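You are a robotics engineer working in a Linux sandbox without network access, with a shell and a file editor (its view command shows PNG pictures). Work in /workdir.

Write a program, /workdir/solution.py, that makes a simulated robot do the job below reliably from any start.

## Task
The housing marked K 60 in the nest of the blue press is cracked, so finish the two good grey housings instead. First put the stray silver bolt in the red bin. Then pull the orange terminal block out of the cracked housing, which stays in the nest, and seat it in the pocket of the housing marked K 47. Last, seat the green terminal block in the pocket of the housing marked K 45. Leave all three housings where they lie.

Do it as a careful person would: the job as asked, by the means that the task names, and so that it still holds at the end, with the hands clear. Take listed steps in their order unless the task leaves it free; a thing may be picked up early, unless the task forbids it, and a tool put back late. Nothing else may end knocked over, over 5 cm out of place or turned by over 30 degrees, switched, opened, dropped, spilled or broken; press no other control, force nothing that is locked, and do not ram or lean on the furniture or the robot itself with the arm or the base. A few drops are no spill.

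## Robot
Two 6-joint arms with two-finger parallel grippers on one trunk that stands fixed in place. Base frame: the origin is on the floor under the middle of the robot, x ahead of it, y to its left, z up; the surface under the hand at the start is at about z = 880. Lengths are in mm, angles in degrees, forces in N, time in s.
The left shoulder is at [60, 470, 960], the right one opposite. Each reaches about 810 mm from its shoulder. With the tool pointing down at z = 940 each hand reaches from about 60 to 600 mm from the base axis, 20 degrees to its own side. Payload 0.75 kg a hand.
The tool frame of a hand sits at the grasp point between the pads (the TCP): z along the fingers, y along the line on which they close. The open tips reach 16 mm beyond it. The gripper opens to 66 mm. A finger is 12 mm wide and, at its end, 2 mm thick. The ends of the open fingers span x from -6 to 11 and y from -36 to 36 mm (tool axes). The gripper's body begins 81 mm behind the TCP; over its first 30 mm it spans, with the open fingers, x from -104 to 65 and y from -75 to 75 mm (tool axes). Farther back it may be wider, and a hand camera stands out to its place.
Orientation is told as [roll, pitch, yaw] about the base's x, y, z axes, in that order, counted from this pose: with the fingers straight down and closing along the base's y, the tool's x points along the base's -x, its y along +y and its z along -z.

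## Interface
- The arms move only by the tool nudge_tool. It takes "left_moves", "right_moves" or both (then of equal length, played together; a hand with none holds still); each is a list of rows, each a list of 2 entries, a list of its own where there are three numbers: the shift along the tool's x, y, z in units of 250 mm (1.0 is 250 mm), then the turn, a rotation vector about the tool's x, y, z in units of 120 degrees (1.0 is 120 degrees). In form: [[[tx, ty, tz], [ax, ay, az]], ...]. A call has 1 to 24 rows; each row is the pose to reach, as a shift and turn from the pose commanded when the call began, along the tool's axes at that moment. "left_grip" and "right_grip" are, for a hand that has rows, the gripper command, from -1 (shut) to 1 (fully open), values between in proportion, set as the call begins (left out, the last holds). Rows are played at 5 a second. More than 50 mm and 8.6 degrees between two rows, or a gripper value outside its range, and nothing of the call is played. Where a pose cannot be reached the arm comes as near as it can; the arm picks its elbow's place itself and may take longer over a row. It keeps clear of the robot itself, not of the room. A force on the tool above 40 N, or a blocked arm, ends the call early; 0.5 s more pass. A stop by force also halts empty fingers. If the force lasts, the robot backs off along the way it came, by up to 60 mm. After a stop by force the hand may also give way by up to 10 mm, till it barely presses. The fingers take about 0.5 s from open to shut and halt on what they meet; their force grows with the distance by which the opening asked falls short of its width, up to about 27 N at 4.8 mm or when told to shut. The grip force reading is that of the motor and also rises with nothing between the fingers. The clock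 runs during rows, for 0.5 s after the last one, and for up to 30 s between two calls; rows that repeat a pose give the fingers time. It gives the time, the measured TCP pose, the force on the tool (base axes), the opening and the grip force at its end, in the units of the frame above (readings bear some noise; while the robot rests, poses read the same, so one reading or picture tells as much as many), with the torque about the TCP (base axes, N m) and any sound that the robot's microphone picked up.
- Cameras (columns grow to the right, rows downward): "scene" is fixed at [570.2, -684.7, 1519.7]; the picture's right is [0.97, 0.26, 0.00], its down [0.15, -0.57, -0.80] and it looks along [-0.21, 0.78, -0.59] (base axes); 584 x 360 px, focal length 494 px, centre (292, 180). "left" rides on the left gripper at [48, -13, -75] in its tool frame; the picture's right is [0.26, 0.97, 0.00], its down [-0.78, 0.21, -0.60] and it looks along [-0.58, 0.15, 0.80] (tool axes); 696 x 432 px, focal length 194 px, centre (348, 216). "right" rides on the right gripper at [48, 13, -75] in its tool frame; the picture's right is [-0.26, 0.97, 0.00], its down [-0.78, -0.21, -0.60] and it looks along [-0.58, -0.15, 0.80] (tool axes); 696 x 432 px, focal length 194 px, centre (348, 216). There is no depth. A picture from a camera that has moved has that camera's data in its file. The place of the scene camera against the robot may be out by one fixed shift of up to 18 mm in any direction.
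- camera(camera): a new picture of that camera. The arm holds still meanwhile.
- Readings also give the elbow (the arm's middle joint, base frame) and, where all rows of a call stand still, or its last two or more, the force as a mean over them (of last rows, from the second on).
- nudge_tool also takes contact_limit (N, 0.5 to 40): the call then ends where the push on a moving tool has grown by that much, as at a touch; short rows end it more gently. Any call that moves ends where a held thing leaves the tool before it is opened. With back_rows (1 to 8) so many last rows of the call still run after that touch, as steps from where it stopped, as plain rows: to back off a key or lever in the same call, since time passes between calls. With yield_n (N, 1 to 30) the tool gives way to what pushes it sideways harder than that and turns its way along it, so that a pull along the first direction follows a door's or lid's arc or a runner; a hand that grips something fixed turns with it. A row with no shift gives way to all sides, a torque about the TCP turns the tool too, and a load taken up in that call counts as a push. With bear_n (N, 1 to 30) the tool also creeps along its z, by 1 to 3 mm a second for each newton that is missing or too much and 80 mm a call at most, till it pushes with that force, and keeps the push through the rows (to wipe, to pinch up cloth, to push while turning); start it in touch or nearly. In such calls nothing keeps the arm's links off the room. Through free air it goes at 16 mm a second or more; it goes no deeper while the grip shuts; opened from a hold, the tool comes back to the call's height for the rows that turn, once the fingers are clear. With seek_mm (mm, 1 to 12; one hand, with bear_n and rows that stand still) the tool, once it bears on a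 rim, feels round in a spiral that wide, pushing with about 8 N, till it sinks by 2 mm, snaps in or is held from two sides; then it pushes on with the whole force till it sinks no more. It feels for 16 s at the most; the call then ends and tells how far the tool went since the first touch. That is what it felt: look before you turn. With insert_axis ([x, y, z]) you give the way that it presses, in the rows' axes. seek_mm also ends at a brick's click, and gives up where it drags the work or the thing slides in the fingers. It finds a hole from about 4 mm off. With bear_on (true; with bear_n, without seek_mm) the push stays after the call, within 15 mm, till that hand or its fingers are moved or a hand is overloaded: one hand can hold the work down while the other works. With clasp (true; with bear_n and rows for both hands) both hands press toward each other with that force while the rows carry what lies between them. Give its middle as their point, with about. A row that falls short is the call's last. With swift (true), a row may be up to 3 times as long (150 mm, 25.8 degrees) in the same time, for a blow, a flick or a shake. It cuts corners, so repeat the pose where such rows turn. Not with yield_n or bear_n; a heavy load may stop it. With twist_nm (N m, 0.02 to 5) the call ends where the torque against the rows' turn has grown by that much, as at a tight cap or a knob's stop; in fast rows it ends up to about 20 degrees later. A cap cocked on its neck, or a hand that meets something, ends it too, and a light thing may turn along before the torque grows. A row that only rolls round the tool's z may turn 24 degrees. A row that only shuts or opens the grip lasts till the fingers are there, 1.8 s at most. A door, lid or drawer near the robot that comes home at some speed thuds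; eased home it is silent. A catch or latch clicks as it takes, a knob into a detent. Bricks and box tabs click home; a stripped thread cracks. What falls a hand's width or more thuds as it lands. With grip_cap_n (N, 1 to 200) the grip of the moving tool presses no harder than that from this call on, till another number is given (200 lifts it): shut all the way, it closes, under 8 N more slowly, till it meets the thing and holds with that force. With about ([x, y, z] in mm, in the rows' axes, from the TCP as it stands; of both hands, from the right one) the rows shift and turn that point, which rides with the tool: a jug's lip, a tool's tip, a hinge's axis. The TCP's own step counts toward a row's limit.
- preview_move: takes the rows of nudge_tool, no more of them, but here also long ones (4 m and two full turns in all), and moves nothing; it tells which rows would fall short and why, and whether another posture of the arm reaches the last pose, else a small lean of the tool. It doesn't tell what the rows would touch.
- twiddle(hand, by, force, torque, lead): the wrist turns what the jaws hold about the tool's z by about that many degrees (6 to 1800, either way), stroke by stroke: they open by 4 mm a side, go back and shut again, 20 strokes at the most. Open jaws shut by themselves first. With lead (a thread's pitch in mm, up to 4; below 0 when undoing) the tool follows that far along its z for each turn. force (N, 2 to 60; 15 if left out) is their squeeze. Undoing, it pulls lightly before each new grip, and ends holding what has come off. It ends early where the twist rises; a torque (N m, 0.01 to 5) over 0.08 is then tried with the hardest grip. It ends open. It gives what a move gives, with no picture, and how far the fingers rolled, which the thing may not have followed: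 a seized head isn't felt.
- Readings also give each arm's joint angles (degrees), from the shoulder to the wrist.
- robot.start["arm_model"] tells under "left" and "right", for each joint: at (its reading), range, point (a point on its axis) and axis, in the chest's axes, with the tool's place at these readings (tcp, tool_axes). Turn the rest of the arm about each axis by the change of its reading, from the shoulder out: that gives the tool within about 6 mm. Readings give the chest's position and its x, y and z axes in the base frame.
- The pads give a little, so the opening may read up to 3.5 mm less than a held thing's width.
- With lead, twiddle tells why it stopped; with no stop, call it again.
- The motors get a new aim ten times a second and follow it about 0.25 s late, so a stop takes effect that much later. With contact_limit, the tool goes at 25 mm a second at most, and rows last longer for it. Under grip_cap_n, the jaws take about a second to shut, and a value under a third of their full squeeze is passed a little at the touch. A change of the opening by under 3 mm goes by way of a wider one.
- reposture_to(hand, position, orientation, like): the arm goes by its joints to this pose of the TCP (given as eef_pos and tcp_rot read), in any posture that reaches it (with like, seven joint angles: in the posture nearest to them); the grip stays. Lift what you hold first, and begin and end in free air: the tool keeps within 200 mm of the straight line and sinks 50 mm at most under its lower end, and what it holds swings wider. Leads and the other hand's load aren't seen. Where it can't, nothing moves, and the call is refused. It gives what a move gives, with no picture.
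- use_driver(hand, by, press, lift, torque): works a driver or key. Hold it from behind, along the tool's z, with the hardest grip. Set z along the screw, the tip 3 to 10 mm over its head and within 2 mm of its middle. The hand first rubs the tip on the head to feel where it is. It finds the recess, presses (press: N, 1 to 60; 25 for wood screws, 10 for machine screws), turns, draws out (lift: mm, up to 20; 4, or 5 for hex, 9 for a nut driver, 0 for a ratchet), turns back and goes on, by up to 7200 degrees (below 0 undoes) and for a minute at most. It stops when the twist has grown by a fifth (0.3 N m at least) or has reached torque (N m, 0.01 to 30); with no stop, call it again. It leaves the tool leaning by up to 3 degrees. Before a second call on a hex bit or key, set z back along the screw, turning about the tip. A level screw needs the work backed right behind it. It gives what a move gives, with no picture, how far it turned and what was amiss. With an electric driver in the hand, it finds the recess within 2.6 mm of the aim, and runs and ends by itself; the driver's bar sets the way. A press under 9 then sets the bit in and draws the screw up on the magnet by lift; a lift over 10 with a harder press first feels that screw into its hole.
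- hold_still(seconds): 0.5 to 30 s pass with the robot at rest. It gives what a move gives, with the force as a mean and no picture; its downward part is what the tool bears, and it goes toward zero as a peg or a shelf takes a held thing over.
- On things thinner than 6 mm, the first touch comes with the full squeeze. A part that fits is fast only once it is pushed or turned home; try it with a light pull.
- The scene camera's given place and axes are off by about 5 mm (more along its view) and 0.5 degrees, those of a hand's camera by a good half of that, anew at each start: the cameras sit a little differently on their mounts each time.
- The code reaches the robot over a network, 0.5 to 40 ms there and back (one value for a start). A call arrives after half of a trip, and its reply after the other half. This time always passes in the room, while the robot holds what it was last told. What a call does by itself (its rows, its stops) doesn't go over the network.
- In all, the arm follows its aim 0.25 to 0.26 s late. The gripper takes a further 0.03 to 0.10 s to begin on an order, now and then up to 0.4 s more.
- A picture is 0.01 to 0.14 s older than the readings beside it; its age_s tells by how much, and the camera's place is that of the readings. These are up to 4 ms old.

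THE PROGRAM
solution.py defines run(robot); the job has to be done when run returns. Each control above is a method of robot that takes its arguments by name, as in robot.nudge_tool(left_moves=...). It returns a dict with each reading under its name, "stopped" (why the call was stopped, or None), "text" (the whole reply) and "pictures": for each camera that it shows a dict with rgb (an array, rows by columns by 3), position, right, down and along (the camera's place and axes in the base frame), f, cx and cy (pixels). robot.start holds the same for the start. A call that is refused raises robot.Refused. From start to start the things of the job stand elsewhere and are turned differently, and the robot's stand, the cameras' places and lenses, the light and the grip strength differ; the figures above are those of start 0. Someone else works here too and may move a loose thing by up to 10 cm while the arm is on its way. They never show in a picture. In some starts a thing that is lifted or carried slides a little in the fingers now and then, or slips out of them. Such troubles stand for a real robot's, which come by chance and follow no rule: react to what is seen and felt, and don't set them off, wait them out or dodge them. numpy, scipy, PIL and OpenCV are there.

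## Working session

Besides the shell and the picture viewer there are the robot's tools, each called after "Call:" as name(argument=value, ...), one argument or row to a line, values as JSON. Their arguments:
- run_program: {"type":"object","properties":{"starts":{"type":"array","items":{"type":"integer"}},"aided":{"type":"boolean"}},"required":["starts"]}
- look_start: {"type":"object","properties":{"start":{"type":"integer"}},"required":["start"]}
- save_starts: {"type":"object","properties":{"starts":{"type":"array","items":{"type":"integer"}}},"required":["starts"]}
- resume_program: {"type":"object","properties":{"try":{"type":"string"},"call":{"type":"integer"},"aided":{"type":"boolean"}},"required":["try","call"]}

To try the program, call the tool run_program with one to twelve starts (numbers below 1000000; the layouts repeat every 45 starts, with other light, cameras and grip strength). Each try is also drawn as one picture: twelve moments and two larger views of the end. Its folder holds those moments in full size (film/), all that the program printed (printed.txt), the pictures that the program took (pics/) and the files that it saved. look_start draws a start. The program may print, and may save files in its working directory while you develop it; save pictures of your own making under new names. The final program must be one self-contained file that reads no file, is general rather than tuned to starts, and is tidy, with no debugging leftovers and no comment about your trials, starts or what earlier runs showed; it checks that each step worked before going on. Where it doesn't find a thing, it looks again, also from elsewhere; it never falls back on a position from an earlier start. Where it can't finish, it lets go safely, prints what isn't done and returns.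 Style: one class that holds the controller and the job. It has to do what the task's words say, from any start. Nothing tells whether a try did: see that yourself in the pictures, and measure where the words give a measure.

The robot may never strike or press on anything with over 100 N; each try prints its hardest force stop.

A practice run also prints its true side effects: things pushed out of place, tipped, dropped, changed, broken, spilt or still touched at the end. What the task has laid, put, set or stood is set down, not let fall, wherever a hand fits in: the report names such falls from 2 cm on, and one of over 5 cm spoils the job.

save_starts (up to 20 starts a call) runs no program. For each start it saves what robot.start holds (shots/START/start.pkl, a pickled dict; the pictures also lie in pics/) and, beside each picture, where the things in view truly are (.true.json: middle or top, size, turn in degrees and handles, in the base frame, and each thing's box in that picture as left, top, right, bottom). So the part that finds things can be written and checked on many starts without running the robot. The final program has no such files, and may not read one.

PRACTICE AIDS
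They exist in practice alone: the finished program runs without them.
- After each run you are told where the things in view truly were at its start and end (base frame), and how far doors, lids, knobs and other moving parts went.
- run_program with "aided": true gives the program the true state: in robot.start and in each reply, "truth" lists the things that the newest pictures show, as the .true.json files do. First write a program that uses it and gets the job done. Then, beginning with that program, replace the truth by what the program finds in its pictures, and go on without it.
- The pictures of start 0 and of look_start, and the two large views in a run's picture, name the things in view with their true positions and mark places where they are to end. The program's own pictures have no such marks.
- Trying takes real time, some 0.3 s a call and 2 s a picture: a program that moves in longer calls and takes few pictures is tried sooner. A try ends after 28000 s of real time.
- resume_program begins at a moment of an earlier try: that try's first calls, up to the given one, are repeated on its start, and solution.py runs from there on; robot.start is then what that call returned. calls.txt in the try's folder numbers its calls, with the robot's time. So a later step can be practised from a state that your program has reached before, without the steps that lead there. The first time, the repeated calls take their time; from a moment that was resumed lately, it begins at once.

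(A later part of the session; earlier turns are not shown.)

Call:
run_program(
  starts=[53,45,49,57,68,66,58,69],
  aided=true,
)

```text
start 53: the program ran to its end; ended at 243 s after 181 calls; force stops 0; side effects: none; picture: runs/025_start53/film.png
truly, at the start (base frame, mm): bolt middle [424.0, -210.0, 899.0], turned -118.0 degrees; red reject bin middle [355.0, -64.0, 920.0], turned 144.0 degrees; terminal block middle [658.0, -78.0, 931.0], turned -90.0 degrees; K 47 pocket top [418.0, -259.0, 888.0], turned -90.0 degrees; terminal block middle [524.0, 159.0, 893.0], turned 9.0 degrees; K 45 pocket top [375.0, 171.0, 888.0], turned -55.0 degrees; switch housing middle [397.0, 160.0, 892.0], turned -55.0 degrees; switch housing middle [430.0, -281.0, 892.0], turned -90.0 degrees; press lever middle [679.0, -82.0, 1196.0], turned to -0.0 degrees (shut 0.0, open 70.0); press ram middle [684.0, -127.0, 1074.0], slid to -0.0 (shut -1.0, open 52.0)
truly, at the end (base frame, mm): bolt middle [354.0, -67.0, 893.0], turned 52.0 degrees; red reject bin middle [355.0, -64.0, 920.0], turned 144.0 degrees; terminal block middle [420.0, -259.0, 901.0], turned -90.0 degrees; K 47 pocket top [419.0, -259.0, 888.0], turned -90.0 degrees; terminal block middle [377.0, 171.0, 901.0], turned -56.0 degrees; K 45 pocket top [376.0, 171.0, 888.0], turned -56.0 degrees; switch housing middle [431.0, -281.0, 892.0], turned -90.0 degrees; test fixture clamp middle [638.0, -563.0, 1064.0], turned to 0.0 degrees (shut 90.0, open 0.0); test fixture tilting table middle [693.0, -537.0, 1010.0], turned to 0.0 degrees (shut 0.0, open 65.0); switch housing middle [399.0, 159.0, 892.0], turned -56.0 degrees
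truly, parts that move: press lever turns from 0 (shut) to 70 (open) degrees: -0 at the start, -0 to -0 on the way, -0 at the end; press ram slides from -1 (shut) to 52 (open) mm: -0 at the start, -0 to -0 on the way, -0 at the end; test fixture clamp turns from 90 (shut) to 0 (open) degrees: 0 at the start, 0 to 0 on the way, 0 at the end; test fixture tilting table turns from 0 (shut) to 65 (open) degrees: 0 at the start, 0 to 0 on the way, 0 at the end; marking die slides from 0 (shut) to 11 (open) mm: -0 at the start, -0 to -0 on the way, -0 at the end; test fixture clamp pad slides from 0 (shut) to 3 (open) mm: -0 at the start, -0 to -0 on the way, -0 at the end
Setback: bolt: slipped out of the fingers
The job is done.

start 45: the program ran to its end; ended at 334 s after 234 calls; force stops 0; side effects: none; picture: runs/025_start45/film.png
truly, at the start (base frame, mm): bolt middle [411.0, -170.0, 888.0], turned -155.0 degrees; red reject bin middle [468.0, -52.0, 920.0], turned -94.0 degrees; terminal block middle [658.0, -28.0, 931.0], turned -90.0 degrees; K 47 pocket top [418.0, -209.0, 888.0], turned -90.0 degrees; terminal block middle [621.0, 72.0, 893.0], turned -59.0 degrees; K 45 pocket top [276.0, 158.0, 888.0], turned -3.0 degrees; switch housing middle [430.0, -231.0, 892.0], turned -90.0 degrees; press ram middle [684.0, -77.0, 1074.0], slid to -0.0 (shut -1.0, open 52.0); press lever middle [679.0, -32.0, 1196.0], turned to -0.0 degrees (shut 0.0, open 70.0); switch housing middle [299.0, 169.0, 892.0], turned -3.0 degrees; cracked housing middle [670.0, -50.0, 922.0], turned -90.0 degrees
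truly, at the end (base frame, mm): bolt middle [475.0, -26.0, 892.0], turned -113.0 degrees; red reject bin middle [466.0, -52.0, 920.0], turned -95.0 degrees; terminal block middle [420.0, -208.0, 901.0], turned -90.0 degrees; K 47 pocket top [419.0, -209.0, 888.0], turned -90.0 degrees; terminal block middle [271.0, 166.0, 901.0], turned -6.0 degrees; K 45 pocket top [271.0, 165.0, 888.0], turned -6.0 degrees; test fixture clamp middle [638.0, -513.0, 1064.0], turned to 0.0 degrees (shut 90.0, open 0.0); switch housing middle [431.0, -231.0, 892.0], turned -90.0 degrees; switch housing middle [294.0, 175.0, 892.0], turned -6.0 degrees; test fixture tilting table middle [693.0, -487.0, 1010.0], turned to 0.0 degrees (shut 0.0, open 65.0)
truly, parts that move: press ram slides from -1 (shut) to 52 (open) mm: -0 at the start, -0 to -0 on the way, -0 at the end; press lever turns from 0 (shut) to 70 (open) degrees: -0 at the start, -0 to -0 on the way, -0 at the end; test fixture clamp turns from 90 (shut) to 0 (open) degrees: 0 at the start, 0 to 0 on the way, 0 at the end; test fixture tilting table turns from 0 (shut) to 65 (open) degrees: 0 at the start, 0 to 0 on the way, 0 at the end; marking die slides from 0 (shut) to 11 (open) mm: -0 at the start, -0 to -0 on the way, -0 at the end; test fixture clamp spindle slides from 0 (shut) to 8 (open) mm: 0 at the start, 0 to 0 on the way, 0 at the end
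The job is done.

start 49: the program ran to its end; ended at 282 s after 193 calls; force stops 0; side effects: none; picture: runs/025_start49/film.png
truly, at the start (base frame, mm): bolt middle [424.0, -160.0, 899.0], turned -118.0 degrees; red reject bin middle [450.0, 2.0, 920.0], turned 90.0 degrees; terminal block middle [658.0, -28.0, 931.0], turned -90.0 degrees; K 47 pocket top [418.0, -209.0, 888.0], turned -90.0 degrees; terminal block middle [588.0, 98.0, 893.0], turned -173.0 degrees; K 45 pocket top [282.0, 237.0, 888.0], turned -63.0 degrees; switch housing middle [303.0, 223.0, 892.0], turned -63.0 degrees; switch housing middle [430.0, -231.0, 892.0], turned -90.0 degrees; press lever middle [679.0, -32.0, 1196.0], turned to -0.0 degrees (shut 0.0, open 70.0); press ram middle [684.0, -77.0, 1074.0], slid to -0.0 (shut -1.0, open 52.0); marking die middle [684.0, -77.0, 987.0], slid to -0.0 (shut 0.0, open 11.0)
truly, at the end (base frame, mm): bolt middle [464.0, 7.0, 892.0], turned -118.0 degrees; red reject bin middle [449.0, 0.0, 920.0], turned 89.0 degrees; terminal block middle [419.0, -208.0, 901.0], turned -90.0 degrees; K 47 pocket top [418.0, -209.0, 888.0], turned -90.0 degrees; terminal block middle [284.0, 235.0, 901.0], turned -64.0 degrees; K 45 pocket top [284.0, 234.0, 888.0], turned -63.0 degrees; test fixture clamp middle [638.0, -513.0, 1064.0], turned to 0.0 degrees (shut 90.0, open 0.0); switch housing middle [305.0, 220.0, 892.0], turned -63.0 degrees; switch housing middle [430.0, -231.0, 892.0], turned -90.0 degrees; test fixture tilting table middle [693.0, -487.0, 1010.0], turned to 0.0 degrees (shut 0.0, open 65.0)
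truly, parts that move: press lever turns from 0 (shut) to 70 (open) degrees: -0 at the start, -0 to -0 on the way, -0 at the end; press ram slides from -1 (shut) to 52 (open) mm: -0 at the start, -0 to -0 on the way, -0 at the end; marking die slides from 0 (shut) to 11 (open) mm: -0 at the start, -0 to -0 on the way, -0 at the end; test fixture clamp turns from 90 (shut) to 0 (open) degrees: 0 at the start, 0 to 0 on the way, 0 at the end; test fixture tilting table turns from 0 (shut) to 65 (open) degrees: 0 at the start, 0 to 0 on the way, 0 at the end; test fixture clamp spindle slides from 0 (shut) to 8 (open) mm: 0 at the start, 0 to 0 on the way, 0 at the end; test fixture clamp pad slides from 0 (shut) to 3 (open) mm: -0 at the start, -0 to -0 on the way, -0 at the end
The job is done.

start 57: the program ran to its end; ended at 302 s after 263 calls; force stops 0; side effects: none; picture: runs/025_start57/film.png
truly, at the start (base frame, mm): bolt middle [424.0, -161.0, 899.0], turned -117.0 degrees; red reject bin middle [448.0, -36.0, 920.0], turned 158.0 degrees; terminal block middle [658.0, -28.0, 931.0], turned -90.0 degrees; K 47 pocket top [418.0, -209.0, 888.0], turned -90.0 degrees; terminal block middle [634.0, 288.0, 893.0], turned -175.0 degrees; K 45 pocket top [453.0, 232.0, 888.0], turned 171.0 degrees; switch housing middle [429.0, 224.0, 892.0], turned 171.0 degrees; switch housing middle [430.0, -231.0, 892.0], turned -90.0 degrees; press lever middle [679.0, -32.0, 1196.0], turned to -0.0 degrees (shut 0.0, open 70.0); press ram middle [684.0, -77.0, 1074.0], slid to -0.0 (shut -1.0, open 52.0)
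truly, at the end (base frame, mm): bolt middle [442.0, -37.0, 892.0], turned -138.0 degrees; red reject bin middle [444.0, -36.0, 920.0], turned 159.0 degrees; terminal block middle [422.0, -206.0, 901.0], turned -90.0 degrees; K 47 pocket top [421.0, -207.0, 888.0], turned -90.0 degrees; terminal block middle [454.0, 233.0, 901.0], turned 172.0 degrees; K 45 pocket top [453.0, 232.0, 888.0], turned 171.0 degrees; test fixture clamp middle [638.0, -513.0, 1064.0], turned to 0.0 degrees (shut 90.0, open 0.0); switch housing middle [433.0, -229.0, 892.0], turned -90.0 degrees; switch housing middle [430.0, 224.0, 892.0], turned 171.0 degrees; test fixture tilting table middle [693.0, -487.0, 1010.0], turned to 0.0 degrees (shut 0.0, open 65.0)
truly, parts that move: press lever turns from 0 (shut) to 70 (open) degrees: -0 at the start, -0 to -0 on the way, -0 at the end; press ram slides from -1 (shut) to 52 (open) mm: -0 at the start, -0 to -0 on the way, -0 at the end; test fixture clamp turns from 90 (shut) to 0 (open) degrees: 0 at the start, 0 to 0 on the way, 0 at the end; test fixture tilting table turns from 0 (shut) to 65 (open) degrees: 0 at the start, 0 to 0 on the way, 0 at the end; marking die slides from 0 (shut) to 11 (open) mm: -0 at the start, -0 to -0 on the way, -0 at the end; test fixture clamp spindle slides from 0 (shut) to 8 (open) mm: 0 at the start, 0 to 0 on the way, 0 at the end
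Setback: orange: slipped out of the fingers
The job is done.

start 68: the program ran to its end; ended at 245 s after 185 calls; force stops 0; side effects: none; picture: runs/025_start68/film.png
truly, at the start (base frame, mm): bolt middle [424.0, -160.0, 899.0], turned -118.0 degrees; red reject bin middle [453.0, -29.0, 920.0], turned -113.0 degrees; terminal block middle [658.0, -28.0, 931.0], turned -90.0 degrees; K 47 pocket top [418.0, -209.0, 888.0], turned -90.0 degrees; terminal block middle [482.0, 142.0, 893.0], turned 49.0 degrees; K 45 pocket top [339.0, 272.0, 888.0], turned -82.0 degrees; switch housing middle [354.0, 252.0, 892.0], turned -82.0 degrees; switch housing middle [430.0, -231.0, 892.0], turned -90.0 degrees; press lever middle [679.0, -32.0, 1196.0], turned to -0.0 degrees (shut 0.0, open 70.0); press ram middle [684.0, -77.0, 1074.0], slid to -0.0 (shut -1.0, open 52.0)
truly, at the end (base frame, mm): bolt middle [475.0, -22.0, 892.0], turned -139.0 degrees; red reject bin middle [452.0, -30.0, 920.0], turned -113.0 degrees; terminal block middle [419.0, -208.0, 901.0], turned -90.0 degrees; K 47 pocket top [418.0, -209.0, 888.0], turned -90.0 degrees; terminal block middle [341.0, 270.0, 901.0], turned -82.0 degrees; K 45 pocket top [340.0, 271.0, 888.0], turned -82.0 degrees; switch housing middle [355.0, 251.0, 892.0], turned -82.0 degrees; test fixture clamp middle [638.0, -513.0, 1064.0], turned to 0.0 degrees (shut 90.0, open 0.0); switch housing middle [430.0, -231.0, 892.0], turned -90.0 degrees; test fixture tilting table middle [693.0, -487.0, 1010.0], turned to 0.0 degrees (shut 0.0, open 65.0)
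truly, parts that move: press lever turns from 0 (shut) to 70 (open) degrees: -0 at the start, -0 to -0 on the way, -0 at the end; press ram slides from -1 (shut) to 52 (open) mm: -0 at the start, -0 to -0 on the way, -0 at the end; test fixture clamp turns from 90 (shut) to 0 (open) degrees: 0 at the start, 0 to 0 on the way, 0 at the end; test fixture tilting table turns from 0 (shut) to 65 (open) degrees: 0 at the start, 0 to 0 on the way, 0 at the end; marking die slides from 0 (shut) to 11 (open) mm: -0 at the start, -0 to -0 on the way, -0 at the end; test fixture clamp spindle slides from 0 (shut) to 8 (open) mm: 0 at the start, 0 to 0 on the way, 0 at the end; air valve turns from 0 (shut) to 90 (open) degrees: 90 at the start, 90 to 90 on the way, 90 at the end
The job is done.

start 66: the program ran to its end; ended at 260 s after 193 calls; force stops 0; side effects: none; picture: runs/025_start66/film.png
truly, at the start (base frame, mm): bolt middle [421.0, -171.0, 904.0], turned -102.0 degrees; red reject bin middle [431.0, -47.0, 920.0], turned 171.0 degrees; terminal block middle [658.0, -28.0, 931.0], turned -90.0 degrees; K 47 pocket top [418.0, -209.0, 888.0], turned -90.0 degrees; terminal block middle [533.0, 127.0, 893.0], turned 17.0 degrees; K 45 pocket top [512.0, 254.0, 888.0], turned 41.0 degrees; switch housing middle [430.0, -231.0, 892.0], turned -90.0 degrees; press ram middle [684.0, -77.0, 1074.0], slid to -0.0 (shut -1.0, open 52.0); press lever middle [679.0, -32.0, 1196.0], turned to -0.0 degrees (shut 0.0, open 70.0); switch housing middle [521.0, 277.0, 892.0], turned 41.0 degrees; cracked housing middle [670.0, -50.0, 922.0], turned -90.0 degrees
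truly, at the end (base frame, mm): bolt middle [434.0, -36.0, 893.0], turned -98.0 degrees; red reject bin middle [428.0, -49.0, 920.0], turned 171.0 degrees; terminal block middle [418.0, -210.0, 901.0], turned -90.0 degrees; K 47 pocket top [418.0, -209.0, 888.0], turned -90.0 degrees; terminal block middle [514.0, 253.0, 901.0], turned 40.0 degrees; K 45 pocket top [513.0, 253.0, 888.0], turned 41.0 degrees; test fixture clamp middle [638.0, -513.0, 1064.0], turned to 0.0 degrees (shut 90.0, open 0.0); switch housing middle [430.0, -231.0, 892.0], turned -90.0 degrees; switch housing middle [522.0, 277.0, 892.0], turned 41.0 degrees; test fixture tilting table middle [693.0, -487.0, 1010.0], turned to 0.0 degrees (shut 0.0, open 65.0)
truly, parts that move: press ram slides from -1 (shut) to 52 (open) mm: -0 at the start, -0 to -0 on the way, -0 at the end; press lever turns from 0 (shut) to 70 (open) degrees: -0 at the start, -0 to -0 on the way, -0 at the end; test fixture clamp turns from 90 (shut) to 0 (open) degrees: 0 at the start, 0 to 0 on the way, 0 at the end; test fixture tilting table turns from 0 (shut) to 65 (open) degrees: 0 at the start, 0 to 0 on the way, 0 at the end; marking die slides from 0 (shut) to 11 (open) mm: -0 at the start, -0 to -0 on the way, -0 at the end
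Setback: orange: not where it was
The job is done.

start 58: the program ran to its end; ended at 228 s after 171 calls; force stops 0; side effects: none; picture: runs/025_start58/film.png
truly, at the start (base frame, mm): bolt middle [424.0, -260.0, 899.0], turned -118.0 degrees; red reject bin middle [351.0, -98.0, 920.0], turned -89.0 degrees; terminal block middle [658.0, -128.0, 931.0], turned -90.0 degrees; K 47 pocket top [418.0, -309.0, 888.0], turned -90.0 degrees; terminal block middle [480.0, 17.0, 893.0], turned 77.0 degrees; K 45 pocket top [308.0, 100.0, 888.0], turned -39.0 degrees; switch housing middle [430.0, -331.0, 892.0], turned -90.0 degrees; switch housing middle [333.0, 95.0, 892.0], turned -39.0 degrees; press lever middle [679.0, -132.0, 1196.0], turned to -0.0 degrees (shut 0.0, open 70.0); press ram middle [684.0, -177.0, 1074.0], slid to -0.0 (shut -1.0, open 52.0)
truly, at the end (base frame, mm): bolt middle [354.0, -104.0, 892.0], turned -116.0 degrees; red reject bin middle [356.0, -97.0, 920.0], turned -89.0 degrees; terminal block middle [417.0, -307.0, 901.0], turned -90.0 degrees; K 47 pocket top [418.0, -307.0, 888.0], turned -89.0 degrees; terminal block middle [311.0, 98.0, 901.0], turned -39.0 degrees; K 45 pocket top [311.0, 97.0, 888.0], turned -39.0 degrees; switch housing middle [430.0, -329.0, 892.0], turned -89.0 degrees; test fixture clamp middle [638.0, -613.0, 1064.0], turned to 0.0 degrees (shut 90.0, open 0.0); test fixture tilting table middle [693.0, -587.0, 1010.0], turned to 0.0 degrees (shut 0.0, open 65.0); switch housing middle [336.0, 92.0, 892.0], turned -39.0 degrees
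truly, parts that move: press lever turns from 0 (shut) to 70 (open) degrees: -0 at the start, -0 to -0 on the way, -0 at the end; press ram slides from -1 (shut) to 52 (open) mm: -0 at the start, -0 to -0 on the way, -0 at the end; test fixture tilting table turns from 0 (shut) to 65 (open) degrees: 0 at the start, 0 to 0 on the way, 0 at the end; marking die slides from 0 (shut) to 11 (open) mm: -0 at the start, -0 to -0 on the way, -0 at the end; test fixture clamp spindle slides from 0 (shut) to 8 (open) mm: 0 at the start, 0 to 0 on the way, 0 at the end; test fixture clamp turns from 90 (shut) to 0 (open) degrees: 0 at the start, 0 to 0 on the way, 0 at the end
The job is done.

start 69: the program ran to its end; ended at 254 s after 190 calls; force stops 0; side effects: none; picture: runs/025_start69/film.png
truly, at the start (base frame, mm): bolt middle [424.0, -210.0, 899.0], turned -118.0 degrees; red reject bin middle [325.0, -93.0, 920.0], turned 178.0 degrees; terminal block middle [658.0, -78.0, 931.0], turned -90.0 degrees; K 47 pocket top [418.0, -259.0, 888.0], turned -90.0 degrees; terminal block middle [517.0, 26.0, 893.0], turned 151.0 degrees; K 45 pocket top [307.0, 201.0, 888.0], turned -77.0 degrees; switch housing middle [430.0, -281.0, 892.0], turned -90.0 degrees; switch housing middle [324.0, 182.0, 892.0], turned -77.0 degrees; press ram middle [684.0, -127.0, 1074.0], slid to -0.0 (shut -1.0, open 52.0); press lever middle [679.0, -82.0, 1196.0], turned to -0.0 degrees (shut 0.0, open 70.0); cracked housing middle [670.0, -100.0, 922.0], turned -90.0 degrees
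truly, at the end (base frame, mm): bolt middle [357.0, -52.0, 892.0], turned -89.0 degrees; red reject bin middle [355.0, -47.0, 920.0], turned 178.0 degrees; terminal block middle [419.0, -259.0, 901.0], turned -90.0 degrees; K 47 pocket top [418.0, -259.0, 888.0], turned -90.0 degrees; terminal block middle [308.0, 201.0, 901.0], turned -77.0 degrees; K 45 pocket top [307.0, 201.0, 888.0], turned -77.0 degrees; switch housing middle [430.0, -281.0, 892.0], turned -90.0 degrees; test fixture clamp middle [638.0, -563.0, 1064.0], turned to 0.0 degrees (shut 90.0, open 0.0); switch housing middle [324.0, 182.0, 892.0], turned -77.0 degrees; test fixture tilting table middle [693.0, -537.0, 1010.0], turned to 0.0 degrees (shut 0.0, open 65.0)
truly, parts that move: press ram slides from -1 (shut) to 52 (open) mm: -0 at the start, -0 to -0 on the way, -0 at the end; press lever turns from 0 (shut) to 70 (open) degrees: -0 at the start, -0 to -0 on the way, -0 at the end; test fixture tilting table turns from 0 (shut) to 65 (open) degrees: 0 at the start, 0 to 0 on the way, 0 at the end; marking die slides from 0 (shut) to 11 (open) mm: -0 at the start, -0 to -0 on the way, -0 at the end; test fixture clamp turns from 90 (shut) to 0 (open) degrees: 0 at the start, 0 to 0 on the way, 0 at the end
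The job is done.
```

```bash
cd /workdir; wc -l dev/p*.py dev/job.py; cat dev/build.sh
```

```text
   274 dev/p1.py
   536 dev/p2.py
   163 dev/p3.py
   866 dev/p4.py
    11 dev/plot.py
  1839 dev/job.py
  3689 total
#!/bin/sh
cd /workdir/dev; cat p1.py p2.py $(ls p3.py p4.py 2>/dev/null) > job.py
```

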